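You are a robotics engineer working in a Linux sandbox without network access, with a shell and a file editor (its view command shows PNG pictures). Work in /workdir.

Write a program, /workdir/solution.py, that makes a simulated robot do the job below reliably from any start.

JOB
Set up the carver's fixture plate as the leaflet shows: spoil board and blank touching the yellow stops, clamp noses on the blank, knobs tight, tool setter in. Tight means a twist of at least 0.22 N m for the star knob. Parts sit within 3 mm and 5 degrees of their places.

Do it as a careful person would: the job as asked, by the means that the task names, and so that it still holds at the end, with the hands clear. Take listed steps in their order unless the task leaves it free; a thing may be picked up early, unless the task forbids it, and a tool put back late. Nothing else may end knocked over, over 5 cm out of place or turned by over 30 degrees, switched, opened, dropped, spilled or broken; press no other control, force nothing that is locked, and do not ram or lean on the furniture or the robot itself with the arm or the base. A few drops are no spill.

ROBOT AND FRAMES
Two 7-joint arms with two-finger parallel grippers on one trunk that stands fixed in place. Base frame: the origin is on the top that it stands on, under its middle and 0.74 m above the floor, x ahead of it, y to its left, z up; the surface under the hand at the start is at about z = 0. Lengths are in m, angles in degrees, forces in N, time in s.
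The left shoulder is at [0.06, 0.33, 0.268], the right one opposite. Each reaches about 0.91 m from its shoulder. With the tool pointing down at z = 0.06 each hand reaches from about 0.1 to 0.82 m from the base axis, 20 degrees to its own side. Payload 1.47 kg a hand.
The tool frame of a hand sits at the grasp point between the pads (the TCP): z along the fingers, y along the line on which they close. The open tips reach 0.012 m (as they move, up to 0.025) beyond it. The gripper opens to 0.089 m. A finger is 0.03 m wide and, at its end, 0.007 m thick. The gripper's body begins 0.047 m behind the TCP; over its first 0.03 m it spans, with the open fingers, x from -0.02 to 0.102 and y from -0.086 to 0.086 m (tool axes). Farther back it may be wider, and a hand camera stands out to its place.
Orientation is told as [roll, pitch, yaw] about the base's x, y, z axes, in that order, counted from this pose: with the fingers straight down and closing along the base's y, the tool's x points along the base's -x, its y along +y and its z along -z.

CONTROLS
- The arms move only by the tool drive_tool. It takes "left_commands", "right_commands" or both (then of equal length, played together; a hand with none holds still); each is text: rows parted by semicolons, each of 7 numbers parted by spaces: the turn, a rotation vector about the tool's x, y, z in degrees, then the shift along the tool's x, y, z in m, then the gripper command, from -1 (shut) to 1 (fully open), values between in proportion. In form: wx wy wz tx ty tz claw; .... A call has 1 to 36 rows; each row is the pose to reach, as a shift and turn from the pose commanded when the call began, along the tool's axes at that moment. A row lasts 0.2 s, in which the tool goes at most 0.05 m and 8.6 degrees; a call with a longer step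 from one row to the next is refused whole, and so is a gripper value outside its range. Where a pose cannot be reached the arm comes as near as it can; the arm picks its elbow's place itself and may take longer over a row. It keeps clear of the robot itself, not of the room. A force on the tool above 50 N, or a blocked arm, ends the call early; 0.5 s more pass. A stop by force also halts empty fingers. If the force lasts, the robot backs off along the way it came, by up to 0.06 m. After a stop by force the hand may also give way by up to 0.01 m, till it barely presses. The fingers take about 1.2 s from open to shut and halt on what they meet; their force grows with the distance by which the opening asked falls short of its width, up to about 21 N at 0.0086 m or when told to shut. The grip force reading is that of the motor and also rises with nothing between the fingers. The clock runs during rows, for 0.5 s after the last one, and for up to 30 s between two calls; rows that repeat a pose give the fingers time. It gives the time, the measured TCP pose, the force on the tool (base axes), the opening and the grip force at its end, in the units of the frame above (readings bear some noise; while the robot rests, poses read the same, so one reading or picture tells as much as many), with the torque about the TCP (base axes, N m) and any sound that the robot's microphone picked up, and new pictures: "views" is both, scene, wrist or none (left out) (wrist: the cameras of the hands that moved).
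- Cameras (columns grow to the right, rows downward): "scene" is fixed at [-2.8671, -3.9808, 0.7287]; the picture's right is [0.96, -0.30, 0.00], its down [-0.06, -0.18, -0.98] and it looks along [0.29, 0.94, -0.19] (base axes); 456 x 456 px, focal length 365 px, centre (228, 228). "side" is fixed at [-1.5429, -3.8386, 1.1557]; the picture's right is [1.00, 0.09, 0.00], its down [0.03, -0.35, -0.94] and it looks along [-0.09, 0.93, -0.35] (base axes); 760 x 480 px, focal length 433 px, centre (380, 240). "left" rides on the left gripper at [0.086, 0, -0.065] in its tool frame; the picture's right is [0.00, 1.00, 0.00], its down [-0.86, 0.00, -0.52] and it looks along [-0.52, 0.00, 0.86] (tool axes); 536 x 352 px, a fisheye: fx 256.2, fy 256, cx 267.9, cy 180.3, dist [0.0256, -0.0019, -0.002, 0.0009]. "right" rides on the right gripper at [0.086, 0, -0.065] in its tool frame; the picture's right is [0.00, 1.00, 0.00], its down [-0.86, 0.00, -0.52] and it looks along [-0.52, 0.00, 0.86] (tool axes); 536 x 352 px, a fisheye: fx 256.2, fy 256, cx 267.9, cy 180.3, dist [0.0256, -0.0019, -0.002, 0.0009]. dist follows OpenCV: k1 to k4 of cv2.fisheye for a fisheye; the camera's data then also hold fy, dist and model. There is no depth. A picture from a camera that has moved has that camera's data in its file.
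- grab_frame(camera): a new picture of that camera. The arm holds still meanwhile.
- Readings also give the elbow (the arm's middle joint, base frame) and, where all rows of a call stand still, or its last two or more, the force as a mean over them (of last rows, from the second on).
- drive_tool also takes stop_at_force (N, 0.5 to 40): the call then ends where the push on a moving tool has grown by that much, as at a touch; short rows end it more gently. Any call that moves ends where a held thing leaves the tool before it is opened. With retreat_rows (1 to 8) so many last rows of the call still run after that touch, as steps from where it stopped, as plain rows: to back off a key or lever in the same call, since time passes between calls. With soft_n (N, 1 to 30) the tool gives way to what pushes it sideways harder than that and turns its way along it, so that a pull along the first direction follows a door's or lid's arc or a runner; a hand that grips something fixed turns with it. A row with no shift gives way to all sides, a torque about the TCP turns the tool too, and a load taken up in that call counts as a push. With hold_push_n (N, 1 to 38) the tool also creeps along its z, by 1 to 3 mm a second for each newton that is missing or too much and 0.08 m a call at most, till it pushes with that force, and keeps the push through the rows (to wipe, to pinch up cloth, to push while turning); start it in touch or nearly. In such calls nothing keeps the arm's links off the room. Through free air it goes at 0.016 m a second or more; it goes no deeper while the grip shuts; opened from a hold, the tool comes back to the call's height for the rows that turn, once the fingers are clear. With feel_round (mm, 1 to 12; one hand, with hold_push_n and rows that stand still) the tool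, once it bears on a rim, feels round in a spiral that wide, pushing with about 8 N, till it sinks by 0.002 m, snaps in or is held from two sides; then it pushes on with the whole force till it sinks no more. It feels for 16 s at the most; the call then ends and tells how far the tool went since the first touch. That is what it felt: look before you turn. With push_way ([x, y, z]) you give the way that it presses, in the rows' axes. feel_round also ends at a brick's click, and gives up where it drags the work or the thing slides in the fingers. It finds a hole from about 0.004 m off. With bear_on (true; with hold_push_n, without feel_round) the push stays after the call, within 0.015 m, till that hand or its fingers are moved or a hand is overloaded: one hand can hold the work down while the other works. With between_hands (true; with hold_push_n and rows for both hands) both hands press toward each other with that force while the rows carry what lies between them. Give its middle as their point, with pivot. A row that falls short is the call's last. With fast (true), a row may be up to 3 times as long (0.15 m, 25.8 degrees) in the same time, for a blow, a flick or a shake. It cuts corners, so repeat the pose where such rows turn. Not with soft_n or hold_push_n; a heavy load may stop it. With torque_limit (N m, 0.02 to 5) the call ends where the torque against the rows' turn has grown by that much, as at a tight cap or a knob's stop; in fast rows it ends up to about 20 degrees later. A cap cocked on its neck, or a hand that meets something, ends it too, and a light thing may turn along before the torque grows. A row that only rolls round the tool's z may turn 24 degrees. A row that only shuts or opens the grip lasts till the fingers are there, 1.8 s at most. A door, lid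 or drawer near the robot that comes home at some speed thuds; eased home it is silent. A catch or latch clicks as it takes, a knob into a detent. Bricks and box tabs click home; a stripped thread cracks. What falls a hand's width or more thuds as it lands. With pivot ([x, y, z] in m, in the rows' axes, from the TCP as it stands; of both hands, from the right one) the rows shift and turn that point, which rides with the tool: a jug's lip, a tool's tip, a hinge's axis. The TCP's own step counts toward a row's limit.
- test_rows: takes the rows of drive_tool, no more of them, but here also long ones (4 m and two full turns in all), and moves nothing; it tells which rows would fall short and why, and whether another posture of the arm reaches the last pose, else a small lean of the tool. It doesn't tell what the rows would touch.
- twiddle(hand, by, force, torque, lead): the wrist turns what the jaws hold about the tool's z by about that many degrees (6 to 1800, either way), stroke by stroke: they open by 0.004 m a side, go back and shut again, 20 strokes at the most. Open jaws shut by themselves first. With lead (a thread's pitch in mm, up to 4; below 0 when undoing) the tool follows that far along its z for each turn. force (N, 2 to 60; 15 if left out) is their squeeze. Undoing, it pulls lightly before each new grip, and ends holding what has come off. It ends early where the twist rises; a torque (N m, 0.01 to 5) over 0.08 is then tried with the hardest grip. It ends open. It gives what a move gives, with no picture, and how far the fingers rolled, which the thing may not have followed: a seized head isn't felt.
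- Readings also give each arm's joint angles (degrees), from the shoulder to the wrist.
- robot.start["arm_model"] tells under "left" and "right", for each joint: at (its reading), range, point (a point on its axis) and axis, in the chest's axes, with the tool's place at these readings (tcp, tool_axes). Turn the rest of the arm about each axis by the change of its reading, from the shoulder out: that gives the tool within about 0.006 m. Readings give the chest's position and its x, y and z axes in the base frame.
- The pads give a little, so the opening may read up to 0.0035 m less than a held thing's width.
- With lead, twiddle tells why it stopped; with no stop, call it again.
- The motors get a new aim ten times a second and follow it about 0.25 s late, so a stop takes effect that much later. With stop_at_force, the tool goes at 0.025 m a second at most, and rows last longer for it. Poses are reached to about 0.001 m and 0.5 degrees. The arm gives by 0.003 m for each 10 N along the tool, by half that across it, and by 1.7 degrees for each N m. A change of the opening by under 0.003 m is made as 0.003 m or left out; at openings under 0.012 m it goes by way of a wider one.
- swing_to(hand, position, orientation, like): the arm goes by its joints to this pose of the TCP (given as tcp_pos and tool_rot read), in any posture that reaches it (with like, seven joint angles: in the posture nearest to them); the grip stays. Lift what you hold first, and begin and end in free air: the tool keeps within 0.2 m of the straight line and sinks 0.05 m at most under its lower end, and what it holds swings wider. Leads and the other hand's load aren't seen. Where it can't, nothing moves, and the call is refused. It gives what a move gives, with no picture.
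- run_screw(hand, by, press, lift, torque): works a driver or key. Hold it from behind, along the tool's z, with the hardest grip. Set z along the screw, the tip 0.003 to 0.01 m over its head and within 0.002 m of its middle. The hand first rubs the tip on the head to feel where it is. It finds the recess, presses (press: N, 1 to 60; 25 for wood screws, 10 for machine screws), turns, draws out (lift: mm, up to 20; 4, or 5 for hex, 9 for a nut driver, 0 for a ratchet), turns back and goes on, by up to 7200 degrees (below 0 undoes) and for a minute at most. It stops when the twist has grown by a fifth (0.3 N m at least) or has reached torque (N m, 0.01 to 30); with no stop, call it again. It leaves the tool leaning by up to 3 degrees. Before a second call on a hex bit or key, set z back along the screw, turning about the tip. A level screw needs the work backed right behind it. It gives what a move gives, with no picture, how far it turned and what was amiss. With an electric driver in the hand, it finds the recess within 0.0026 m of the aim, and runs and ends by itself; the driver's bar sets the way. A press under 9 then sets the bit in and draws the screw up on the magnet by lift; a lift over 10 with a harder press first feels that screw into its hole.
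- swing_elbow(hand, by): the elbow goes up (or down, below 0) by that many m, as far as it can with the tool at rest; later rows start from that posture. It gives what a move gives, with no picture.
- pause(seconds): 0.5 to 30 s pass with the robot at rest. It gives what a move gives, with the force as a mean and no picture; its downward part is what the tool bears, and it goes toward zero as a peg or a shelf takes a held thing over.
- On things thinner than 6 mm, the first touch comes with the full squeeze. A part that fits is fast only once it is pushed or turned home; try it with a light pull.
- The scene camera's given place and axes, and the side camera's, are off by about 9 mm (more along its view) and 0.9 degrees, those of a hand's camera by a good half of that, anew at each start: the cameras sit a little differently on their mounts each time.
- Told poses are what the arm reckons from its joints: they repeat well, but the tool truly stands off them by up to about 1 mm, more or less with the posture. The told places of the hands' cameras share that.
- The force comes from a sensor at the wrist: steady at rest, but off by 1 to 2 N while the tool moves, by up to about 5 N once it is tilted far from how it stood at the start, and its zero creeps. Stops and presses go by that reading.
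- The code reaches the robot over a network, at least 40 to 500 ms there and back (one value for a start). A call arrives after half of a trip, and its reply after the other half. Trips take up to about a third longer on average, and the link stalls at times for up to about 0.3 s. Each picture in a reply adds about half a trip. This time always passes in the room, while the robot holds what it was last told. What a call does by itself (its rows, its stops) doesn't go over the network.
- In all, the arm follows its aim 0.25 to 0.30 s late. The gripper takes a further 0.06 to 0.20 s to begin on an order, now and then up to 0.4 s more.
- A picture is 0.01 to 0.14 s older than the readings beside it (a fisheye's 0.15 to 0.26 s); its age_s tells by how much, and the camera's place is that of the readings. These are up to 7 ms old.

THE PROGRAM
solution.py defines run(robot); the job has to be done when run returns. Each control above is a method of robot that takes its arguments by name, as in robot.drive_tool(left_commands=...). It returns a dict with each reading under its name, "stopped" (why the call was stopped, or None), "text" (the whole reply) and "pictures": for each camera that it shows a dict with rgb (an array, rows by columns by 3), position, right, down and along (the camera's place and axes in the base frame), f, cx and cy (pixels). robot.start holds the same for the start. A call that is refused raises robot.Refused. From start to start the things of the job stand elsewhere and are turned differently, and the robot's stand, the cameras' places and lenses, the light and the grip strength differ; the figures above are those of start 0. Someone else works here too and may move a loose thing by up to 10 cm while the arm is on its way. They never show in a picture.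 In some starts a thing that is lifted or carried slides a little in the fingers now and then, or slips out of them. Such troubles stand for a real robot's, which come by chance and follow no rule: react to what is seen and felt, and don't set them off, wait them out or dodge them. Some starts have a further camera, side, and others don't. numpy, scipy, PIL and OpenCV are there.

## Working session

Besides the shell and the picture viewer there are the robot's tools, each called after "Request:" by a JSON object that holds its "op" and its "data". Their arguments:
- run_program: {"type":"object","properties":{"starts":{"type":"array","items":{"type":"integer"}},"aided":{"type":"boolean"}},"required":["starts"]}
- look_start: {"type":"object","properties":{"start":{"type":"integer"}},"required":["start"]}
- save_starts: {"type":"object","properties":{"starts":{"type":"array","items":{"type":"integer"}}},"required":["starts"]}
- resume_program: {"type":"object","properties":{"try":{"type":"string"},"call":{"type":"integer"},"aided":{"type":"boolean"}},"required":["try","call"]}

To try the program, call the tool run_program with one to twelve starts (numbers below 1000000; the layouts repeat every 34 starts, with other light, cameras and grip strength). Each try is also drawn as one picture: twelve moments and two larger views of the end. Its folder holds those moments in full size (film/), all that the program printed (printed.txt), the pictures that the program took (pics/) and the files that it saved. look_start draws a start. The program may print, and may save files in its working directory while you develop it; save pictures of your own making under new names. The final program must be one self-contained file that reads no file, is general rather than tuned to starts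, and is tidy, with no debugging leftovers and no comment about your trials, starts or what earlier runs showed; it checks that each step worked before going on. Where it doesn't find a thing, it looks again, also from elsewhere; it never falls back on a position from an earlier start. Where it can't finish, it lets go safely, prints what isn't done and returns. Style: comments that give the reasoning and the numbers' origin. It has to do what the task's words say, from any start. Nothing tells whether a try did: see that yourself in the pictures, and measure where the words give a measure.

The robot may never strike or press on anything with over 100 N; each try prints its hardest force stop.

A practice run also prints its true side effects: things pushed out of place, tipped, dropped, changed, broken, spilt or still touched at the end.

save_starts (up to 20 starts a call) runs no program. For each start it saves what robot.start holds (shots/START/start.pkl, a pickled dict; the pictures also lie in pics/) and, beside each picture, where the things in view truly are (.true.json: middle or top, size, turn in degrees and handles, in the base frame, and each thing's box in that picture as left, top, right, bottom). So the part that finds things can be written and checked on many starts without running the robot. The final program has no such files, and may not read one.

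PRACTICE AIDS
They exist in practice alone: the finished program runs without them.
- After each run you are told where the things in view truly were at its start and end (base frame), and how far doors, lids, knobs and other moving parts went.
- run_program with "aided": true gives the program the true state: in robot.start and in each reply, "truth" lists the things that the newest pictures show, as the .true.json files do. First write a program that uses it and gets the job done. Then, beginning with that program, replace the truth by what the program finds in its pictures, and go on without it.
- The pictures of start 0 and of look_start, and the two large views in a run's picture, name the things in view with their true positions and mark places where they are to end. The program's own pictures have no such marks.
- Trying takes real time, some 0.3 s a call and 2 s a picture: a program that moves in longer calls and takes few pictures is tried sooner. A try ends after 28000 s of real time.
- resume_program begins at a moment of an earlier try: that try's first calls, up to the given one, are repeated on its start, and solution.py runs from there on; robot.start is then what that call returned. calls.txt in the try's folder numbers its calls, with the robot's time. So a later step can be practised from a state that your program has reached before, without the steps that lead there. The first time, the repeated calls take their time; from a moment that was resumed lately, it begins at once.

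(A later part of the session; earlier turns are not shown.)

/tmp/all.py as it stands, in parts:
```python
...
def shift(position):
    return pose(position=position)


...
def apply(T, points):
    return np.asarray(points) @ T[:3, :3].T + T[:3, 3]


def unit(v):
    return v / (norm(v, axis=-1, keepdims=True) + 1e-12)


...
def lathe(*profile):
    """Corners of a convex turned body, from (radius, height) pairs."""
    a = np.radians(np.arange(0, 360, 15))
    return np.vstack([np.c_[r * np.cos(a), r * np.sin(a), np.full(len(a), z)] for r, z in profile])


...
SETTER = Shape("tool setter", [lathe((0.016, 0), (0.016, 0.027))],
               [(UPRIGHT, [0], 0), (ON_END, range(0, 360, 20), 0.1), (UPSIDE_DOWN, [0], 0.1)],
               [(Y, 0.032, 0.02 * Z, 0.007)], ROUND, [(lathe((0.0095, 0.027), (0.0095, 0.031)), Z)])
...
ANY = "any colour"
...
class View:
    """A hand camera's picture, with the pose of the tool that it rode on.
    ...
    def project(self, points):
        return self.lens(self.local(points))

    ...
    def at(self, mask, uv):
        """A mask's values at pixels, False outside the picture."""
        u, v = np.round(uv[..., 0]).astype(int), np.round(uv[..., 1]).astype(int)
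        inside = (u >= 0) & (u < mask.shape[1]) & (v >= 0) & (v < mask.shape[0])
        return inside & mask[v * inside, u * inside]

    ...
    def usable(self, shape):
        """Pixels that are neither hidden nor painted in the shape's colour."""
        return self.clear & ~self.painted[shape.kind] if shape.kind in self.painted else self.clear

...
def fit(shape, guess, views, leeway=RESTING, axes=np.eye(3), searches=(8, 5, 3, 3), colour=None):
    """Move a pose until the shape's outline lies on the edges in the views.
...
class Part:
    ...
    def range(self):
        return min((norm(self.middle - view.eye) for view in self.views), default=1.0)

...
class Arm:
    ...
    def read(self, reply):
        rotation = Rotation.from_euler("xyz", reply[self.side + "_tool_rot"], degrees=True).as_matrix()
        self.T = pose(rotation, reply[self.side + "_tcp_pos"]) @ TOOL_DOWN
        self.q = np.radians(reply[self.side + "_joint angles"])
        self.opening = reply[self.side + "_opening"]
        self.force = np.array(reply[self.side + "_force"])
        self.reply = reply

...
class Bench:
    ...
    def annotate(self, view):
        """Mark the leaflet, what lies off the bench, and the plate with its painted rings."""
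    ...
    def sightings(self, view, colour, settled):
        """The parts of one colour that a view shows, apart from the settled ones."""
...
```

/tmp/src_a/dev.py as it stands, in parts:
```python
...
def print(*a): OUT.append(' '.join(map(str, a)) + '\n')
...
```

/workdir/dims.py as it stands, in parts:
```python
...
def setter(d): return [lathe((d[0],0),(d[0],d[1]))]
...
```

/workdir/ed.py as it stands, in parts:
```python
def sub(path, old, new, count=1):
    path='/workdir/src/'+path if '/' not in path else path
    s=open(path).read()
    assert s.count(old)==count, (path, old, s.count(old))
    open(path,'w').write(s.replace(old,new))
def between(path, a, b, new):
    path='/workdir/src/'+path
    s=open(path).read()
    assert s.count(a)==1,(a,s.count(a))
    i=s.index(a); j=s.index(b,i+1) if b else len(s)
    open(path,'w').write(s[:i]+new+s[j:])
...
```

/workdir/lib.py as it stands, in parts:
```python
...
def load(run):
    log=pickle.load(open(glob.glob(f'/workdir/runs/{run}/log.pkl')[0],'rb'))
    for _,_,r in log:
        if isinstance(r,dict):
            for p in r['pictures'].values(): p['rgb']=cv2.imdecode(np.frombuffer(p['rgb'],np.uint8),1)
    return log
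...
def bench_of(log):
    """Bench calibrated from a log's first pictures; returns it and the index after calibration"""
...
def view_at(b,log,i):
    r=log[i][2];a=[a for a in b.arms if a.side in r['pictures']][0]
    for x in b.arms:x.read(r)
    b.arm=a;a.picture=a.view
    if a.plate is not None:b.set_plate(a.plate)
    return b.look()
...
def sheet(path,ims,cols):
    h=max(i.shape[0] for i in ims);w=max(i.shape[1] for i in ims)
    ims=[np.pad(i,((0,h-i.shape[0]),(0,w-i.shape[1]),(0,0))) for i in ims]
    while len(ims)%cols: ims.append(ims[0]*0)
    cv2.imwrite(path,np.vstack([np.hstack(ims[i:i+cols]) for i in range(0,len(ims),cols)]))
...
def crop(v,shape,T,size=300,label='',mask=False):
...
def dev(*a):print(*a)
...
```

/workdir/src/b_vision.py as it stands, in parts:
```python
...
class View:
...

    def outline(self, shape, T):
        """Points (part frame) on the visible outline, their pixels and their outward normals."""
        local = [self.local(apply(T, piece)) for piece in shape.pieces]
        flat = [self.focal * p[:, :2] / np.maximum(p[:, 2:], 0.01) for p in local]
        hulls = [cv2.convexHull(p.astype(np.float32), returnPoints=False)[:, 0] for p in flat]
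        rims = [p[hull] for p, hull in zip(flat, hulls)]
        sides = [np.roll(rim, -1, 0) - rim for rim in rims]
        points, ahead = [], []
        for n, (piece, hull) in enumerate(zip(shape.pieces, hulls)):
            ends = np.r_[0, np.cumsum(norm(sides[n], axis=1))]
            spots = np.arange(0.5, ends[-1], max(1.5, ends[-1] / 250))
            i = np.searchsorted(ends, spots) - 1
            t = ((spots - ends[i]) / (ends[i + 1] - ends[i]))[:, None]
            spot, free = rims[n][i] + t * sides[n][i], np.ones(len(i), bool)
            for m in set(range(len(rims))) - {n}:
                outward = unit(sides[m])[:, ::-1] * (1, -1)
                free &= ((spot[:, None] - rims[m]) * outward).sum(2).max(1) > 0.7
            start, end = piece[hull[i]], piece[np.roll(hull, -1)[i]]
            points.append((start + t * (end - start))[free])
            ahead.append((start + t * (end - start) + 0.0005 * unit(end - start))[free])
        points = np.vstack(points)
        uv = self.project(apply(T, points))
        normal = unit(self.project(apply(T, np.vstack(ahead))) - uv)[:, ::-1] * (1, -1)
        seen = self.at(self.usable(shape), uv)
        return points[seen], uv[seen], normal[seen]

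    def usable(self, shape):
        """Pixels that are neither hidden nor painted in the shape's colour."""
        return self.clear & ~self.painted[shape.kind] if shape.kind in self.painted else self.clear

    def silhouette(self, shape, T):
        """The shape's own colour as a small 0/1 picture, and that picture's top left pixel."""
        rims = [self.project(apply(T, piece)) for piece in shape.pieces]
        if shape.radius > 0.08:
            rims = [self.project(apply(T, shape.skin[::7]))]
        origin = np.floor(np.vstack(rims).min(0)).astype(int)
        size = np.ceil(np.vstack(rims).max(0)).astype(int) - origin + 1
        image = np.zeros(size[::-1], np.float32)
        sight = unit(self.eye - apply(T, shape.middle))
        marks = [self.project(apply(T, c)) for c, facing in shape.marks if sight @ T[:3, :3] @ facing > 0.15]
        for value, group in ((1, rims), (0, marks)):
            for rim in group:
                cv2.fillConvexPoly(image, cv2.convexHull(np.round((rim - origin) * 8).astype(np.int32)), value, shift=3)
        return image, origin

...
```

```bash
cd /workdir; cat src/e_plans.py
```

```text
# -------------------------------------------------------------------------------- planning grasps

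# The tool's tilt about its closing axis. Past these limits the camera (below zero) or the
# gripper's back comes within 15 mm of the bench; they differ by 90, enough to stand a pin up.
TILTS = (-60, -45, -30, -15, 15, 30, 45, 60)
LEAST_TILT, MOST_TILT = -33, 63
PAD = np.array(list(itertools.product(np.linspace(-PAD_HALF_WIDTH, PAD_HALF_WIDTH, 33), [0],
                                      np.linspace(-0.036, 0, 37))))
# A part that is stood up stays so after a fall this short; one that is laid down may fall twice as far.
MOST_FALL = 0.011
# (tilt, roll) of a hand that pushes; rolled by 40 degrees, its body clears the bench only at the middle tilts.
LEANS = [(tilt, roll) for tilt in (0, *TILTS) for roll in (0, -20, 20, -40, 40)
         if abs(tilt - 15) <= (45 if abs(roll) < 40 else 30)]
# A push begins this far behind the part, whose place is known to about 2 mm.
RUN_UP = 0.004

Grasp = collections.namedtuple("Grasp", "tool held width")
Way = collections.namedtuple("Way", "cost arm tool opening posture")


def workable(tool):
    """Whether the fingers close about level and the hand leans no more than it may."""
    tilt = np.degrees(np.arctan2(tool[2, 0], -tool[2, 2]))
    return abs(tool[2, 1]) < 0.43 and LEAST_TILT < tilt < MOST_TILT


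def grasps(shape, T, tilts, cramped=False):
    """The ways to pinch a part in a pose, tilted from whichever of its own axes points down the most.

    cramped: also far from its middle or by its ends, and with the pads' leading edge only just past the point held.
    """
    pinches = [pinch for pinch in shape.pinches if cramped or (abs(pinch[2][0]) < 0.026 and pinch[1] < 0.06)]
    if shape.spin < 180 and abs(T[2, 2]) < 0.99:
        T = T @ turn(Z, np.degrees(np.arctan2(T[2, 1], T[2, 0])))
    spins = range(0, 180, shape.spin) if abs(T[2, 2]) > 0.85 else [0]
    for spin, (axis, width, point, depth), sign, tilt in itertools.product(spins, pinches, (1, -1), tilts):
        frame = T @ turn(Z, spin)
        down = min((side * other for other in (X, Y, Z) if other @ axis == 0 for side in (1, -1)),
                   key=lambda direction: frame[2, :3] @ direction)
        across = np.cross(sign * axis, down)
        hand = pose(np.c_[across, sign * axis, down]) @ turn(Y, tilt)
        if not workable(frame @ hand):
            continue
        # The pads' lowest corner stays 1.5 mm above the floor; the point to hold lies midway across them.
        pad = apply(hand, PAD + tip_reach(width) * Z)
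        lowest, room = (pad @ down).max(), apply(frame, point)[2] - shape.lowest(T) - 0.0015
        # Along a lying round part or on its ends, the pads have enough of it when they only just reach the point.
        pasts = [max(0.006, 0.35 * width)] + [0.002 * axis[2]] * bool(shape.spin < 180 and not down[2])
        leads = [(side * across, past) for side in (1, -1) if side * tilt >= 0 for past in pasts]
        for lead, past in leads if cramped else [(0 * across, 0)]:
            leading = pad[pad @ lead > (pad @ lead).max() - 0.0002]
            level = lowest - np.clip(max(depth, lowest - (leading @ down).max()), 0.0005, max(room, 0.0005))
            section = pad[abs(pad @ down - level) < 0.001]
            spot = section.mean(0)
            spot += lead * max(((section - spot) @ lead).max() - past, 0)
            hand[:3, 3] = point - spot - (level - spot @ down) * down
            inside, body = apply(inv(hand), shape.skin)[:, None], hand_boxes(width)[8:]
            if not ((inside > body[:, 0] - 0.005) & (inside < body[:, 1] + 0.005)).all(2).any():
                yield Grasp(frame @ hand, inv(hand), width)


def ways(arms, tools, widths, relief, slacks, load=NO_LOAD):
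    """For each tool pose, the ways in which arms can come down on it with the fingers apart.

    The cost rises as the room beside the fingers, or the slack between them and the part, shrinks.
    """
    roomy = collections.defaultdict(dict)
    for n, (tool, width) in enumerate(zip(tools, widths)):
        options = []
        for slack in slacks:
            opening = min(round(width + 2 * slack, 4), FULL_OPENING)
            margin = relief.margin(apply(tool, hand_skin(width, opening)))
            if margin:
                options.append((0.0015 / margin + 0.002 / max(slack, 0.001) + 0.012 * angle(tool[:3, 2], -Z), opening))
        if options:
            roomy[min(options)[1]][n] = min(options)[0]
    found = [[] for _ in tools]
    for arm, (opening, costs) in itertools.product(arms, roomy.items()):
        for n, posture, more in zip(costs, *arm.reach([tools[n] for n in costs], opening, load)):
            if np.isfinite(more):
                found[n].append(Way(costs[n] + more, arm, tools[n], opening, posture))
    return found


def releases(grasp, goals):
    """(tool pose, fall) for each goal in which a grasped part can be let go.

    Where a tilted pad's corner reaches lower than the part, the part is let fall that little way.
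    """
    tools = np.reshape(goals, (-1, 4, 4)) @ inv(grasp.held)
    falls = np.maximum(0.0015 - carry(tools, hand_corners(grasp.width)[:64])[..., 2].min(1), 0)
    return [(shift(fall * Z) @ tool, fall) for goal, tool, fall in zip(goals, tools, falls)
            if workable(tool) and fall < MOST_FALL * (2 - abs(goal[2, 2]))]


def plan_delivery(arm, shape, grasp, goals, relief, square=False):
    """The best way to set a grasped part down in one of the goal poses, or None.

    square: the tool's axis has to be the part's, as for turning a knob.
    """
    if square and (angle(grasp.held[:3, 2], -Z) > 4 or norm(grasp.held[:2, 3]) > 0.0025):
        return None
    options = releases(grasp, goals)
    found = ways([arm], [tool for tool, _ in options], [grasp.width] * len(options), relief, [0.004],
                 apply(grasp.held, shape.corners))
    found = [way._replace(cost=way.cost + 100 * fall) for (_, fall), some in zip(options, found) for way in some]
    return min(found, key=lambda way: way.cost, default=None)


def plan_move(bench, part, goals, twist, square=False, anyhow=False):
    """The cheapest (way to pick, grasp) from which the part can go to one of the goals, or None.

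    A plumb hand is preferred to a tilted one; anyhow: failing both, a cramped grasp will do.
    twist: the most by which the upper arm may be twisted.
    """
    relief = bench.relief(without=part)
    deliveries = {}
    for tilts, cramped in [((0,), False), (TILTS, False)] + [((0, *TILTS), True)] * anyhow:
        options = list(grasps(part.shape, part.T, tilts, cramped))
        found = ways(bench.arms, [grasp.tool for grasp in options], [grasp.width for grasp in options],
                     relief, (0.008, 0.005, 0.003))
        picks = [(way.cost + 0.25 * (way.arm is not bench.arm) + 5 * abs(inv(grasp.held)[0, 3]), way, grasp)
                 for grasp, some in zip(options, found) for way in some if abs(way.posture[2]) < twist]
        best = (np.inf, None)
        for cost, way, grasp in sorted(picks, key=lambda pick: pick[0]):
            if cost + 0.8 > best[0]:
                break
            # Grasps that differ only by the part's symmetry are delivered alike.
            key = (way.arm, *grasp.held[:3, 2 * (part.shape.spin < 180):].round(4).flat)
            if key not in deliveries:
                deliveries[key] = plan_delivery(way.arm, part.shape, grasp, goals, relief, square)
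            if deliveries[key] is not None and cost + deliveries[key].cost < best[0]:
                best = (cost + deliveries[key].cost, (way, grasp))
        if best[1]:
            return best[1]
    return None


def attitudes(shape, T):
    """The ways to set a part down that bring it nearer to upright, best first, and then the way it lies."""
    halfway = [ON_END] if shape is CLAMP else [ON_END, inv(ON_END)]
    return [[UPRIGHT]] + [halfway] * bool(T[2, 2] < 0.5) + [[pose(T[:3, :3])]] * bool(T[2, 2] < 0.9)


def bare(bench, relief, points, level=0):
    """How far points lie from everything that stands higher than a level, and from the bench's borders."""
    low = (relief.height <= 2000 * level).astype(np.uint8)
    things = cv2.distanceTransform(low, cv2.DIST_L2, 5)[relief.cells(points)] / 1000
    return np.min([things, bench.room.gap(points), ball_gap(points, bench.uprights), points[..., 0] - 0.03], 0)


def lay_bys(bench, part, turns):
    """Poses for a part on bare spots of the bench; unless upright, it is so turned that a hand can tip it further."""
    shape, relief = part.shape, bench.relief(without=part)
    spots = np.array(list(itertools.product(np.arange(0.14, 0.62, 0.02),
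                                            bench.plate[1, 3] + np.arange(-0.5, 0.51, 0.02), [0.03])))
    # The hand needs 0.05 m more room beside tall things than the part does.
    tall = np.minimum(bench.room.gap(spots), ball_gap(spots, bench.uprights))
    room = np.min([bare(bench, relief, spots), tall - 0.05, np.full(len(spots), shape.radius + 0.07)], 0)
    handy = np.max([ramp(abs(norm(spots[:, :2] - arm.chain.shoulder[:2], axis=1) - 0.42), 0.2, 0.1)
                    for arm in bench.arms], 0)
    # Not where it lies or has lain, since something made those places awkward.
    away = cdist(spots, [apply(T, shape.middle) for T in (part.T, *part.picked)]).min(1)
    scores = np.where((room > 0.04) & (handy > 0) & (away > 0.05), room + 0.05 * handy - 0.04 * away, 0)
    poses = []
    for _ in range(6):
        spot = spots[scores.argmax()]
        scores[norm(spots - spot, axis=1) < 0.12] = 0
        poses += [shape.resting(turn(Z, yaw) @ turned, spot, 0) for turned in turns for yaw in range(0, 360, 30)]
    poses = list(itertools.compress(poses, bare(bench, relief, carry(np.array(poses), shape.skin)).min(1) > 0.018))
    onward = []
    for n, T in ((n, T) for n, T in enumerate(poses) if T[2, 2] < 0.3):
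        nearer = [shape.resting(turned, (0, 0), 0) for turned in attitudes(shape, T)[int(T[2, 2] < -0.3)]]
        onward += [(n, grasp) for grasp in grasps(shape, T, (-30, 60), shape is CLAMP) if releases(grasp, nearer)]
    found = ways(bench.arms, [grasp.tool for _, grasp in onward], [grasp.width for _, grasp in onward], relief, [0.008])
    plain = {n for (n, _), some in zip(onward, found) for way in some if abs(way.posture[2]) < PLAIN_TWIST}
    return [poses[n] for n in sorted(plain)] or poses


def swept(T, move):
    return np.array([shift(share * move) @ T for share in np.linspace(0, 1, 7)])


def escapes(bench, part, others):
    """For each heading that has one, a short move that slides a part to where there is room to pinch it."""
    body = apply(part.T, part.shape.skin)
    lengthwise = unit(max(part.T[:3, 2] * (1, 1, 0), part.T[:3, 0] * (0.9, 0.9, 0), key=norm))
    for heading in range(0, 360, 15):
        for move in np.outer((0.03, 0.06, 0.09, 0.12, 0.015), apply(turn(Z, heading), lengthwise)):
            # It may graze what it lies beside, but must come no closer to anything.
            gaps = bare(bench, others, carry(swept(np.eye(4), move), body), body[:, 2].min() + 0.002).min(1)
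            if gaps[1:].min() < min(gaps[0], 0.005) or gaps[-1] < 0.002:
                continue
            after = list(grasps(part.shape, shift(move) @ part.T, (0, *TILTS)))
            if any(ways(bench.arms, [grasp.tool for grasp in after], [grasp.width for grasp in after], others, [0.008])):
                yield move
                break


def drags(part, ahead):
    """(tool pose, cost) for the shut fingertips to bear on a part's top.

    A standing pin would topple, the setter has its button on top, and a part on its side may roll away sideways.
    """
    if part.shape in (*PINS, SETTER) and part.lean < 45:
        return []
    body = apply(part.T, part.shape.skin)
    top = body[body[:, 2] > body[:, 2].max() - 0.001].mean(0)
    cost = 3 * (part.lean > 45) * norm(np.cross(ahead, part.T[:3, 2]))
    return [(tool_pose(top + tip_reach(0) * Z, yaw), cost) for yaw in range(0, 360, 15)]


def pushes(part, ahead):
    """(tool pose, cost) for the shut fingertips to stand just behind a part, 2 mm over the floor.

    A part slips past a narrow edge or one that meets it off the middle; on its side it rolls its own way.
    """
    axes = np.array([ahead, np.cross(Z, ahead), Z])
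    low, high = np.sort(apply(part.T, part.shape.skin) @ axes.T, 0)[[0, -1]]
    askew = 3 * (part.lean > 45) * abs(np.sin(np.radians(2 * angle(ahead, part.T[:3, 2]))))
    for yaw, (tilt, roll) in itertools.product(range(0, 360, 30), LEANS):
        tool = pose(axes.T) @ tool_pose((0, 0, 0), yaw, tilt) @ turn(X, roll)
        hand = apply(tool, hand_skin(0)) @ axes.T
        over = hand[:, 2] - hand[:, 2].min() + 0.002
        front, tip = hand[over < high[2] - low[2] + 0.002, 0].max(), hand[over < 0.006]
        # Fingers that hang further over the part than this would wedge it down.
        if front - tip[:, 0].max() < 0.4 * (high[2] - low[2]):
            edge = tip[tip[:, 0] > tip[:, 0].max() - 0.002, 1]
            for share in (0.5, 0.3, 0.7, 0.1, 0.9):
                spot = (low[0] - RUN_UP - front, low[1] + share * (high - low)[1] - edge.mean(),
                        low[2] + 0.002 - hand[:, 2].min())
                yield shift(spot @ axes) @ tool, askew + 15 * (share - 0.5) ** 2 + ramp(np.ptp(edge), 0.012, 0)


def hand_fits(bench, tools):
    """A quick first sieve: whether the shut hand alone stays clear of the tall things."""
    shell = carry(tools, hand_shell(0))
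    gaps = [bench.room.gap(shell) - CLOSE_AIR, ball_gap(shell, bench.uprights) - CLOSE_AIR]
    return np.min(gaps + [arm.chain.guard_gap(shell) - GUARD_AIR for arm in bench.arms], (0, 2)) > 0


def plan_slide(bench, part):
    """For a part with no room for the fingers beside it: (way, move, by its top?) to slide it into the open.

    It is dragged by its top if the hand can stand plumb over it, or else pushed from behind.
    """
    others = bench.relief(without=part)
    moves = list(escapes(bench, part, others))
    for contacts, run_up in ((drags, 0), (pushes, RUN_UP)):
        options = [(cost + 15 * norm(move), tool, move + run_up * unit(move))
                   for move in moves for tool, cost in contacts(part, unit(move))]
        options.sort(key=lambda option: option[0])
        for first in range(0, len(options), 500):
            batch = options[first:first + 500]
            batch = list(itertools.compress(batch, hand_fits(bench, np.array([tool for _, tool, _ in batch]))))
            found = ways(bench.arms, [tool for _, tool, _ in batch], [0] * len(batch), others, [0])
            starts = [(cost + way.cost, way, move) for (cost, _, move), some in zip(batch, found) for way in some]
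            for _, way, move in sorted(starts, key=lambda start: start[0]):
                path = swept(way.tool, move)
                if hand_fits(bench, path).all() and all(ways([way.arm], path, [0] * len(path), others, [0])):
                    return way, move, contacts is drags
    return None
```

```bash
cd /workdir; export OMP_NUM_THREADS=1; cat > t84.py <<'EOF'
from lib import *
import lib
lib.dev=lambda *a:None
log=load('040_start307');b,pics=bench_of(log)
ims=[]
for i in [i for i in pics if 600<=i<=623]:
    v=view_at(b,log,i);b.annotate(v)
    f=b.sightings(v,(SETTER,),[])
    for p in f:
        print(i,p.middle,p.lean,p.misfit,p.range)
        ims+= [crop(v,SETTER,p.T,300,f'{i} {p.misfit:.2f} lean {p.lean:.0f}'),crop(v,SETTER,p.T,300,'',True)]
sheet('v/p.png',ims,4)
EOF
python3 t84.py
```

```text
603 [ 0.5178 -0.4279  0.0155] 0.0005803073786220533 0.4264315117059323 0.19115349753333014
613 [ 0.521  -0.4416  0.0155] 0.002216000542838292 0.4152457528708975 0.20476346246584165
616 [ 0.5213 -0.442   0.0155] 0.0036312114331451613 0.4295525015309869 0.1922847226043913
618 [ 0.5205 -0.4456  0.0155] 0.02882732412502243 0.5411419247416039 0.2022897149116291
```

View /workdir/v/p.png

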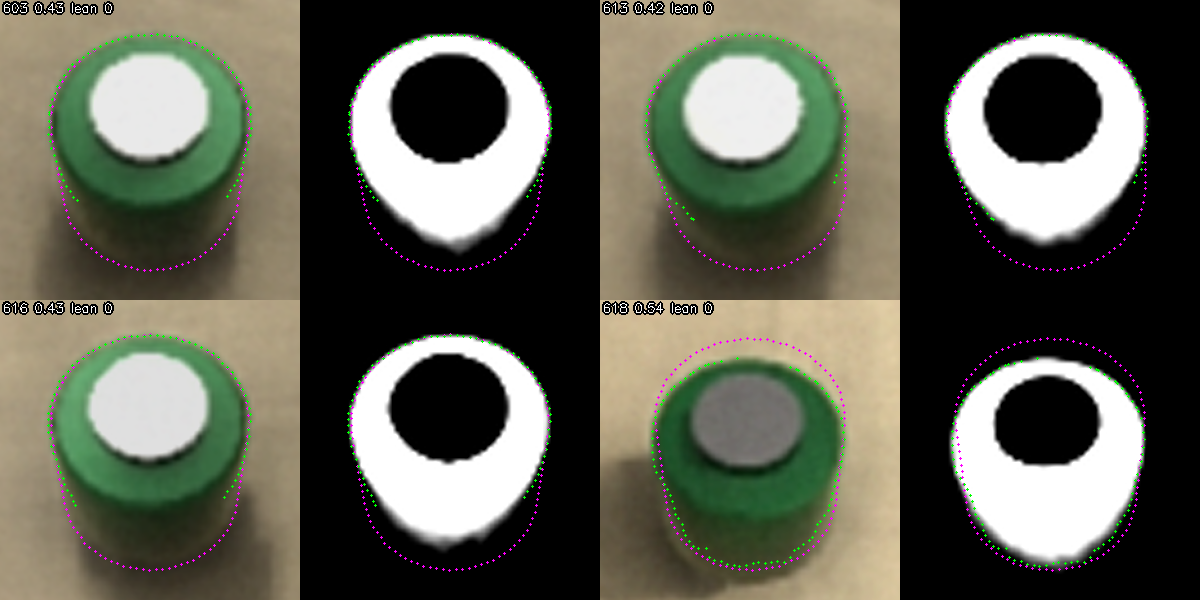

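```bash
cd /workdir; export OMP_NUM_THREADS=1; cat ed.py; cat > /tmp/e.py <<'EOF'
from ed import *
between(B,'''    def outline(self, shape, T):''','''    def usable(self, shape):''','''    def marks(self, shape, T):
        """The shape's marks that face the camera."""
        sight = unit(self.eye - apply(T, shape.middle)) @ T[:3, :3]
        return [corners for corners, facing in shape.marks if sight @ facing > 0.15]

    def outline(self, shape, T):
        """Points (part frame) on the visible outline, their pixels and their outward normals.

        The setter's glossy side may mirror the bench, so the green's inner edge round its button counts too.
        """
        pieces = shape.pieces + self.marks(shape, T) * (shape is SETTER)
        local = [self.local(apply(T, piece)) for piece in pieces]
        flat = [self.focal * p[:, :2] / np.maximum(p[:, 2:], 0.01) for p in local]
        hulls = [cv2.convexHull(p.astype(np.float32), returnPoints=False)[:, 0] for p in flat]
        rims = [p[hull] for p, hull in zip(flat, hulls)]
        sides = [np.roll(rim, -1, 0) - rim for rim in rims]
        points, ahead = [], []
        for n, (piece, hull) in enumerate(zip(pieces, hulls)):
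            sense = 1 if n < len(shape.pieces) else -1
            ends = np.r_[0, np.cumsum(norm(sides[n], axis=1))]
            spots = np.arange(0.5, ends[-1], max(1.5, ends[-1] / 250))
            i = np.searchsorted(ends, spots) - 1
            t = ((spots - ends[i]) / (ends[i + 1] - ends[i]))[:, None]
            spot, free = rims[n][i] + t * sides[n][i], np.ones(len(i), bool)
            for m in set(range(len(rims))) - {n}:
                outward = unit(sides[m])[:, ::-1] * (1, -1)
                free &= sense * ((spot[:, None] - rims[m]) * outward).sum(2).max(1) > 0.7
            start, end = piece[hull[i]], piece[np.roll(hull, -1)[i]]
            points.append((start + t * (end - start))[free])
            ahead.append(points[-1] + sense * 0.0005 * unit(end - start)[free])
        points = np.vstack(points)
        uv = self.project(apply(T, points))
        normal = unit(self.project(apply(T, np.vstack(ahead))) - uv)[:, ::-1] * (1, -1)
        seen = self.at(self.usable(shape), uv)
        return points[seen], uv[seen], normal[seen]

''')
sub(B,'''        sight = unit(self.eye - apply(T, shape.middle))
        marks = [self.project(apply(T, c)) for c, facing in shape.marks if sight @ T[:3, :3] @ facing > 0.15]
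''','''        marks = [self.project(apply(T, corners)) for corners in self.marks(shape, T)]
''')
EOF
cp -r src /tmp/src_b; python3 /tmp/e.py 2>&1 || PYTHONPATH=$PYTHONPATH:. python3 /tmp/e.py; python3 t84.py
```

```text
def sub(path, old, new, count=1):
    path='/workdir/src/'+path if '/' not in path else path
    s=open(path).read()
    assert s.count(old)==count, (path, old, s.count(old))
    open(path,'w').write(s.replace(old,new))
def between(path, a, b, new):
    path='/workdir/src/'+path
    s=open(path).read()
    assert s.count(a)==1,(a,s.count(a))
    i=s.index(a); j=s.index(b,i+1) if b else len(s)
    open(path,'w').write(s[:i]+new+s[j:])
A,B,C,D,E,F='a_parts.py','b_vision.py','c_motion.py','d_bench.py','e_plans.py','f_job.py'
603 [ 0.5176 -0.428   0.0155] 0.014093261915040562 0.43253336023417277 0.19124193913145396
613 [ 0.5209 -0.4417  0.0155] 0.010292670321980876 0.42849398499663105 0.20482999752170675
616 [ 0.5211 -0.442   0.0155] 0.01790481204737023 0.4274878063774662 0.19235990059611635
618 [ 0.5208 -0.4459  0.0155] 0.06017912143571037 0.5664672936262799 0.202446641787281
```

View /workdir/v/p.png

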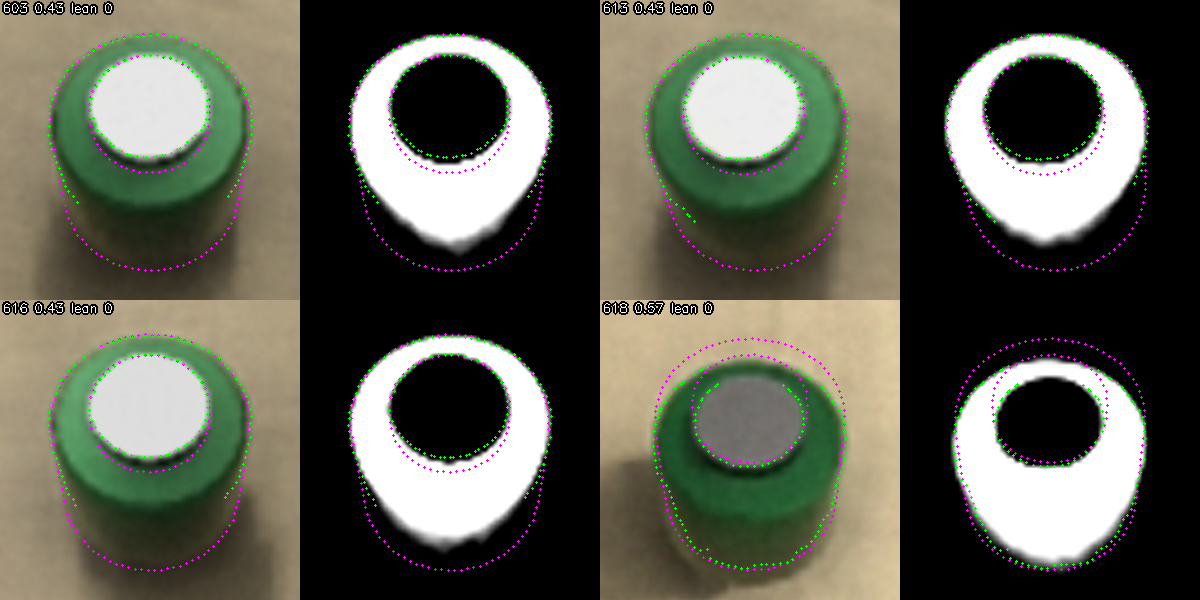

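```bash
cd /workdir; export OMP_NUM_THREADS=1; cat > e8.py <<'EOF'
from ed import *
sub(B,'''        The setter's glossy side may mirror the bench, so the green's inner edge round its button counts too.
        """
        pieces = shape.pieces + self.marks(shape, T) * (shape is SETTER)
''','''        The setter's glossy side may mirror the bench, so the green's inner edge round its button counts too.
        """
        pieces = shape.pieces + [mark[mark[:, 2] == shape.height] for mark in self.marks(shape, T) if shape is SETTER]
''')
EOF
python3 e8.py; python3 t84.py
```

```text
603 [ 0.5174 -0.428   0.0155] 0.05919471515008237 0.3163260198101898 0.19132938485392992
609 [ 0.5165 -0.428   0.0155] 0.04642192450377905 0.6810656854792286 0.11898401054595255
613 [ 0.5207 -0.4418  0.0155] 0.050221318408943554 0.3055318484194297 0.20491421685269043
616 [ 0.5208 -0.442   0.0155] 0.06033132539472764 0.3055817127286219 0.19245687813872087
618 [ 0.5209 -0.4414  0.0155] 0.012798038078605837 0.4609502969219136 0.2001157354363599
```

View /workdir/v/p.png

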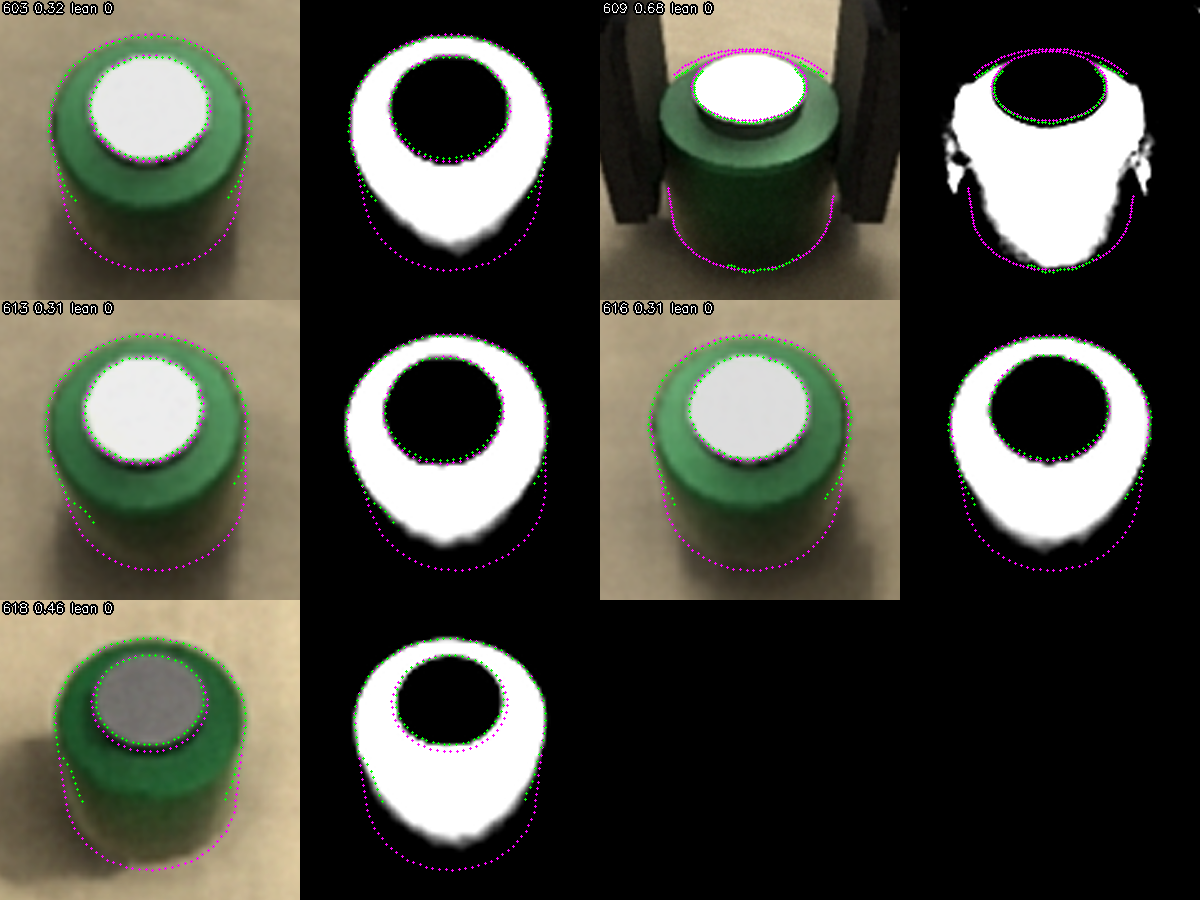

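```bash
cd /workdir; export OMP_NUM_THREADS=1; ls -d runs/*/log.pkl | wc -l; ls -d runs/*/log.pkl | tail -40 | tr '\n' ' '; cat > t85.py <<'EOF'
# collect setter grip / in-hand / pre-grip views from logs
from lib import *
import lib,re
lib.dev=lambda *a:None
out=[]
for d in sorted(glob.glob('runs/0[23][0-9]_*/dev.txt')+glob.glob('runs/040_*/dev.txt'))[::-1][:45]:
    run=d.split('/')[1];L=open(d).read().split('\n')
    g=[(k,int(re.match(r'\[(\d+)',l)[1]),l) for k,l in enumerate(L) if 'grip tool setter' in l]
    if not g:continue
    try:log=load(run);b,pics=bench_of(log)
    except Exception as e:print(run,e);continue
    for k,i,l in g:
        pre=max(p for p in pics if p<i);vp=view_at(b,log,pre);b.annotate(vp);vg=view_at(b,log,i)
        nxt=[int(re.match(r'\[(\d+)',x)[1]) for x in L[k+1:k+4] if 'in hand' in x]
        vh=view_at(b,log,nxt[0]) if nxt else None
        out.append((run,i,l,vp,vg,vh))
    print(run,len(g),flush=True)
import copyreg
pickle.dump([(r,i,l,*[None if v is None else vars(v) for v in vs]) for r,i,l,*vs in out],open('/tmp/setter.pkl','wb'))
EOF
timeout 550 python3 t85.py | tail -3
```

```text
110
runs/024_start33/log.pkl runs/025_start1/log.pkl runs/025_start3/log.pkl runs/025_start33/log.pkl runs/025_start4/log.pkl runs/025_start5/log.pkl runs/025_start6/log.pkl runs/026_start1/log.pkl runs/026_start3/log.pkl runs/026_start33/log.pkl runs/026_start4/log.pkl runs/026_start5/log.pkl runs/026_start6/log.pkl runs/027_start13/log.pkl runs/027_start16/log.pkl runs/027_start3/log.pkl runs/027_start5/log.pkl runs/027_start7/log.pkl runs/027_start8/log.pkl runs/027_start9/log.pkl runs/028_start9/log.pkl runs/029_start9/log.pkl runs/030_start8/log.pkl runs/031_start9/log.pkl runs/032_start103/log.pkl runs/032_start105/log.pkl runs/032_start106/log.pkl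 runs/032_start107/log.pkl runs/032_start108/log.pkl runs/032_start109/log.pkl runs/032_start110/log.pkl runs/032_start111/log.pkl runs/039_start300/log.pkl runs/039_start301/log.pkl runs/039_start302/log.pkl runs/039_start303/log.pkl runs/040_start304/log.pkl runs/040_start305/log.pkl runs/040_start306/log.pkl runs/040_start307/log.pkl 024_start30 1
024_start29 1
024_start28 1
```

```bash
cd /workdir; export OMP_NUM_THREADS=1; cat > t86.py <<'EOF'
from lib import *
import lib
def mk(d):
    if d is None:return None
    v=View.__new__(View);vars(v).update(d);return v
S=[(r,i,l,*map(mk,vs)) for r,i,l,*vs in pickle.load(open('/tmp/setter.pkl','rb'))]
import re
def at(l):return np.array(list(map(float,re.search(r'at \[([^\]]*)',l)[1].split())))
if __name__=='__main__':
    ims=[]
    for r,i,l,vp,vg,vh in S:
        print(r,l[:150])
        if 'tilt 0' not in l:continue
        p=at(l);T=shift([p[0],p[1],0])
        T,m=fit(SETTER,T,[vg],colour=ANY,searches=(6,4,3,3))
        ims.append(crop(vg,SETTER,T,300,f'{r} {m:.2f}'))
    sheet('v/p.png',ims[:12],4)
EOF
python3 t86.py
```

```text
040_start307 [609] grip tool setter right tilt 0 open 0.032 at [ 0.517 -0.428  0.016] fit [0.017 0.07  0.196] 0.3991 0.88 0.7728271 q [-10, 18, -2, 129, 2, 33, -33
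040_start307 [624] grip tool setter right tilt 16 open 0.0324 at [ 0.521 -0.444  0.019] fit [3.54 0.21 0.01] 0.6295 0.89 0.84450436 q [-17, 19, 8, 128, -33, 36, -8
040_start305 [620] grip tool setter left tilt 0 open 0.0316 at [ 0.356 -0.136  0.016] fit [-1.08 -0.24  0.2 ] 0.3066 0.87 0.82191837 q [56, 31, 1, 109, -1, 41, 4]
040_start304 [121] grip tool setter right tilt 15 open 0.0316 at [ 0.251 -0.092  0.016] fit [-1.04  0.24  0.05] 0.3035 0.91 0.8902834 q [46, 2, 6, 148, -2, 44, -4]
040_start304 [670] grip tool setter right tilt 0 open 0.0316 at [ 0.561 -0.301  0.016] fit [-1.15  0.01  0.15] 0.451 0.88 0.7817565 q [9, 23, -6, 121, 4, 36, -33]
040_start304 [693] grip tool setter left tilt 60 open 0.0324 at [0.4   0.09  0.026] fit [ 0. -0.  0.] 1.0 0.0 0.0 q [99, 53, -48, 106, -8, 75, 131]
040_start304 [717] grip tool setter left tilt 0 open 0.0316 at [ 0.38  -0.163  0.016] fit [-0.411  0.305  0.196] 0.428 0.87 0.80971026 q [52, 37, 6, 99, -5, 45, 10
039_start303 [659] grip tool setter right tilt 0 open 0.0312 at [ 0.315 -0.027  0.016] fit [-0.98  0.14  0.11] 0.3073 0.86 0.80004907 q [43, 7, 7, 145, -1, 27, -27
039_start302 [746] grip tool setter left tilt 0 open 0.0316 at [0.161 0.009 0.016] fit [-0.187  0.112  0.176] 0.4251 0.88 0.8168273 q [57, -2, 16, 157, 2, 25, -49]
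039_start301 [128] grip tool setter right tilt 30 open 0.0317 at [ 0.198 -0.312  0.019] fit [ 2.31  0.57 -0.01] 0.6981 0.93 0.7387142 q [16, -15, -2, 168, -6, 57, 
039_start300 [638] grip tool setter right tilt 30 open 0.032 at [ 0.083 -0.444  0.016] fit [-0.025 -0.079  0.07 ] 0.2307 0.93 0.9075209 q [-78, -20, -4, 172, 0, 58
032_start111 [456] grip tool setter left tilt 14 open 0.0319 at [ 0.444 -0.085  0.019] fit [ 3.36 -0.52  0.01] 0.5826 0.87 0.8599881 q [49, 40, 2, 91, -11, 61, -48
032_start110 [514] grip tool setter right tilt 0 open 0.0316 at [ 0.349 -0.32   0.016] fit [-0.341 -0.24   0.108] 0.2566 0.87 0.8171572 q [7, -10, -6, 166, -2, 24,
032_start109 [402] grip tool setter right tilt 15 open 0.0319 at [ 0.165 -0.178  0.016] fit [-0.84  0.26  0.08] 0.377 0.91 0.8810338 q [54, -21, 0, 172, 1, 44, 3]
032_start108 [376] grip tool setter left tilt 0 open 0.0316 at [ 0.31  -0.17   0.016] fit [ 0.353 -0.11   0.21 ] 0.4478 0.88 0.8196191 q [66, 32, -3, 107, 2, 41, -
032_start107 [413] grip tool setter left tilt 0 open 0.0319 at [0.485 0.01  0.016] fit [-0.089  0.031  0.125] 0.2841 0.88 0.7420343 q [34, 27, 3, 114, -2, 39, 101]
032_start106 [415] grip tool setter right tilt 15 open 0.0316 at [ 0.21  -0.448  0.016] fit [-0.688 -0.03   0.063] 0.2909 0.91 0.90285635 q [-38, -19, 1, 170, -1, 
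032_start105 [420] grip tool setter right tilt 12 open 0.0319 at [ 0.29  -0.226  0.018] fit [-2.58 -0.17  0.05] 0.5891 0.89 0.88466805 q [19, -16, -1, 170, 23, 29,
032_start103 [448] grip tool setter right tilt 0 open 0.0321 at [ 0.516 -0.428  0.016] fit [ 0.297 -0.217  0.155] 0.319 0.89 0.7699755 q [-11, 18, -1, 129, 1, 33, 
027_start5 [745] grip tool setter left tilt 0 open 0.0316 at [0.486 0.01  0.016] fit [-0.458 -0.202  0.159] 0.299 0.8672602 0.79175806 q [43, 28, -6, 114, 4, 38,
027_start5 [762] grip tool setter left tilt 30 open 0.032 at [ 0.43  -0.071  0.016] fit [-0.323  0.088  0.213] 0.058 0.8728835 0.7889177 q [25, 32, 14, 110, 33, 
027_start5 [785] grip tool setter left tilt 0 open 0.0316 at [ 0.26  -0.082  0.016] fit [-0.74 -0.    0.22] 0.4662 0.8739979 0.8423526 q [69, 17, -5, 131, 2, 33,
027_start16 [824] grip tool setter left tilt 15 open 0.0312 at [ 0.188 -0.338  0.016] fit [-0.282  0.06   0.015] 0.2812 0.89528227 0.9133676 q [70, 54, 8, 68, 10,
027_start16 [838] grip tool setter left tilt 0 open 0.0319 at [ 0.194 -0.254  0.016] fit [-2.39 -0.09 -0.05] 0.1152 0.8830751 0.97815347 q [73, 38, 5, 96, -4, 46,
027_start16 [857] grip tool setter right tilt 30 open 0.0319 at [ 0.18  -0.437  0.016] fit [-0.89  0.03 -0.02] 0.0644 0.89604884 0.9454515 q [-46, -12, 15, 166, -
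027_start16 [877] grip tool setter right tilt 60 open 0.0315 at [ 0.306 -0.543  0.016] fit [-0.266  0.16   0.064] 0.1329 0.90913785 0.94041365 q [7, 63, -55, 97, 
027_start16 [897] grip tool setter right tilt 0 open 0.0315 at [ 0.359 -0.461  0.016] fit [-2.03  0.06 -0.04] 0.1322 0.87096775 0.96793455 q [-22, -3, -2, 158, 0,
027_start16 [910] grip tool setter right tilt 0 open 0.0315 at [ 0.356 -0.459  0.016] fit [-1.93  0.06 -0.07] 0.1141 0.8738204 0.980637 q [-52, -4, 30, 159, 5, 25
027_start16 [939] grip tool setter right tilt 0 open 0.0315 at [ 0.402 -0.215  0.025] fit [ 0. -0.  0.] 1.0 0.0 0.0 q [18, 0, 1, 151, 1, 28, 48]
026_start6 [768] grip tool setter right tilt 0 open 0.0321 at [ 0.31  -0.169  0.016] fit [-0.408 -0.355  0.153] 0.2572 0.8907388 0.811171 q [34, -8, -2, 164, 0, 
026_start6 [785] grip tool setter right tilt 0 open 0.0312 at [ 0.294 -0.172  0.016] fit [-0.074 -0.138  0.134] 0.258 0.8677536 0.8312519 q [39, -11, -6, 167, -3
026_start5 [416] grip tool setter left tilt 0 open 0.0316 at [0.486 0.01  0.016] fit [-0.627  0.01   0.169] 0.179 0.7765043 0.8047976 q [38, 28, -1, 114, 1, 39, 
026_start4 [716] grip tool setter right tilt 15 open 0.0315 at [ 0.21  -0.448  0.016] fit [-0.686 -0.018  0.062] 0.3254 0.9030077 0.9028533 q [-37, -19, 0, 171, 
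026_start4 [733] grip tool setter right tilt 15 open 0.0319 at [ 0.214 -0.437  0.016] fit [-0.343  0.018  0.075] 0.4183 0.91422594 0.89712864 q [-31, -22, -10, 1
025_start5 [530] grip tool setter left tilt 0 open 0.032 at [0.485 0.01  0.016] fit [ 0.11  -0.126  0.224] 0.5538 0.8700142 0.7878644 q [36, 28, 1, 114, -1, 39, 
025_start5 [547] grip tool setter left tilt 0 open 0.0316 at [0.455 0.034 0.016] fit [-2.43  0.3  -0.21] 0.1592 0.8716643 0.9935434 q [32, 22, 4, 124, -3, 34, -1
024_start32 [474] grip tool setter left tilt 0 open 0.032 at [ 0.252 -0.093  0.016] fit [-0.559 -0.065  0.153] 0.3304 0.87788147 0.7730486 q [68, 18, -2, 130, 1, 
024_start31 [486] grip tool setter left tilt 0 open 0.0321 at [ 0.315 -0.028  0.016] fit [ 0.128 -0.182  0.154] 0.2677 0.8838764 0.8272659 q [54, 14, 0, 135, 0, 3
024_start30 [459] grip tool setter right tilt 0 open 0.032 at [0.162 0.01  0.016] fit [-1.12 -0.21  0.22] 0.3558 0.88678825 0.81116766 q [63, 1, 10, 153, 0, 26, 1
024_start29 [431] grip tool setter left tilt 0 open 0.0316 at [ 0.199 -0.311  0.016] fit [-0.97 -0.23  0.17] 0.37 0.8781564 0.8208545 q [60, 53, 27, 76, -25, 57, 
024_start28 [426] grip tool setter right tilt 30 open 0.0317 at [ 0.084 -0.445  0.016] fit [0.144 0.15  0.085] 0.3945 0.92157286 0.91676 q [-83, -20, -2, 172, 3, 
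```

View /workdir/v/p.png

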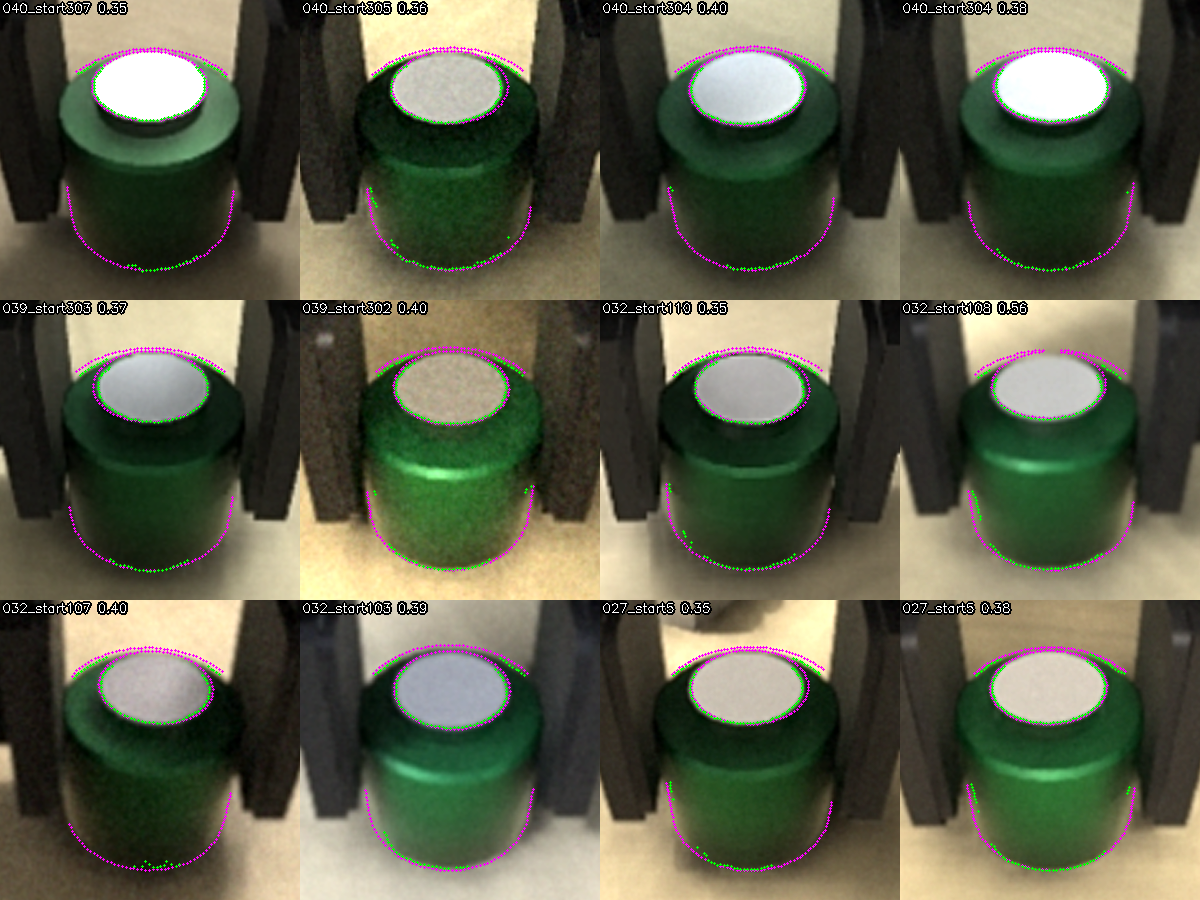

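```bash
cd /workdir; export OMP_NUM_THREADS=1; cat > t87.py <<'EOF'
from t86 import *
U=[(r,l,vp,vg) for r,i,l,vp,vg,vh in S if 'tilt 0' in l and '0.016]' in l and not (r=='027_start16' or (r=='025_start5' and i>540))]
print(len(U))
def setp(R,h1,r2,h2,rb,hb=0.031):
    SETTER.pieces=[lathe((R,0),(R,h1),(r2,h2))];SETTER.marks=[(lathe((rb,h2),(rb,hb)),Z)];SETTER.height=hb
P=[(0.016,0.027,0.0159,0.0271,0.0095)]+[(0.016,h1,r2,h2,rb) for h1,r2,h2 in ((0.026,0.0159,0.0261),(0.025,0.0159,0.0251),(0.025,0.015,0.026),(0.026,0.015,0.027),(0.025,0.014,0.027),(0.024,0.014,0.026),(0.0245,0.0145,0.026)) for rb in (0.009,)]
res={p:[] for p in P}
for r,l,vp,vg in U[:16]:
    p0=at(l);T0=shift([p0[0],p0[1],0])
    for p in P:
        setp(*p)
        Tg,mg=fit(SETTER,T0,[vg],colour=ANY,searches=(6,4,3,3));Tp,mp=fit(SETTER,T0,[vp])
        res[p].append((mg,mp,*((Tg-Tp)[:2,3]@vg.tool[:2,:2]*1000)))
for p in P:print(p,np.mean(res[p],0),np.std(res[p],0))
EOF
python3 t87.py
```

```text
20
(0.016, 0.027, 0.0159, 0.0271, 0.0095) [ 0.385   0.428  -1.3702  0.1756] [0.0549 0.0482 0.5209 0.534 ]
(0.016, 0.026, 0.0159, 0.0261, 0.009) [ 0.2571  0.2999 -0.569   0.2309] [0.0304 0.0148 0.3387 0.467 ]
(0.016, 0.025, 0.0159, 0.0251, 0.009) [ 0.3305  0.3137 -0.3538  0.1843] [0.0311 0.0145 0.3409 0.4927]
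(0.016, 0.025, 0.015, 0.026, 0.009) [ 0.3368  0.3137 -0.35    0.1831] [0.029  0.0145 0.3411 0.492 ]
(0.016, 0.026, 0.015, 0.027, 0.009) [ 0.2521  0.2999 -0.5618  0.2313] [0.0408 0.0148 0.3456 0.4642]
(0.016, 0.025, 0.014, 0.027, 0.009) [ 0.3453  0.3137 -0.3565  0.1863] [0.0321 0.0145 0.3372 0.4927]
(0.016, 0.024, 0.014, 0.026, 0.009) [0.3194 0.3819 0.1283 0.093 ] [0.0287 0.0464 0.4847 0.5179]
(0.016, 0.0245, 0.0145, 0.026, 0.009) [ 0.3259  0.3388 -0.1544  0.1492] [0.0253 0.0264 0.401  0.4958]
```

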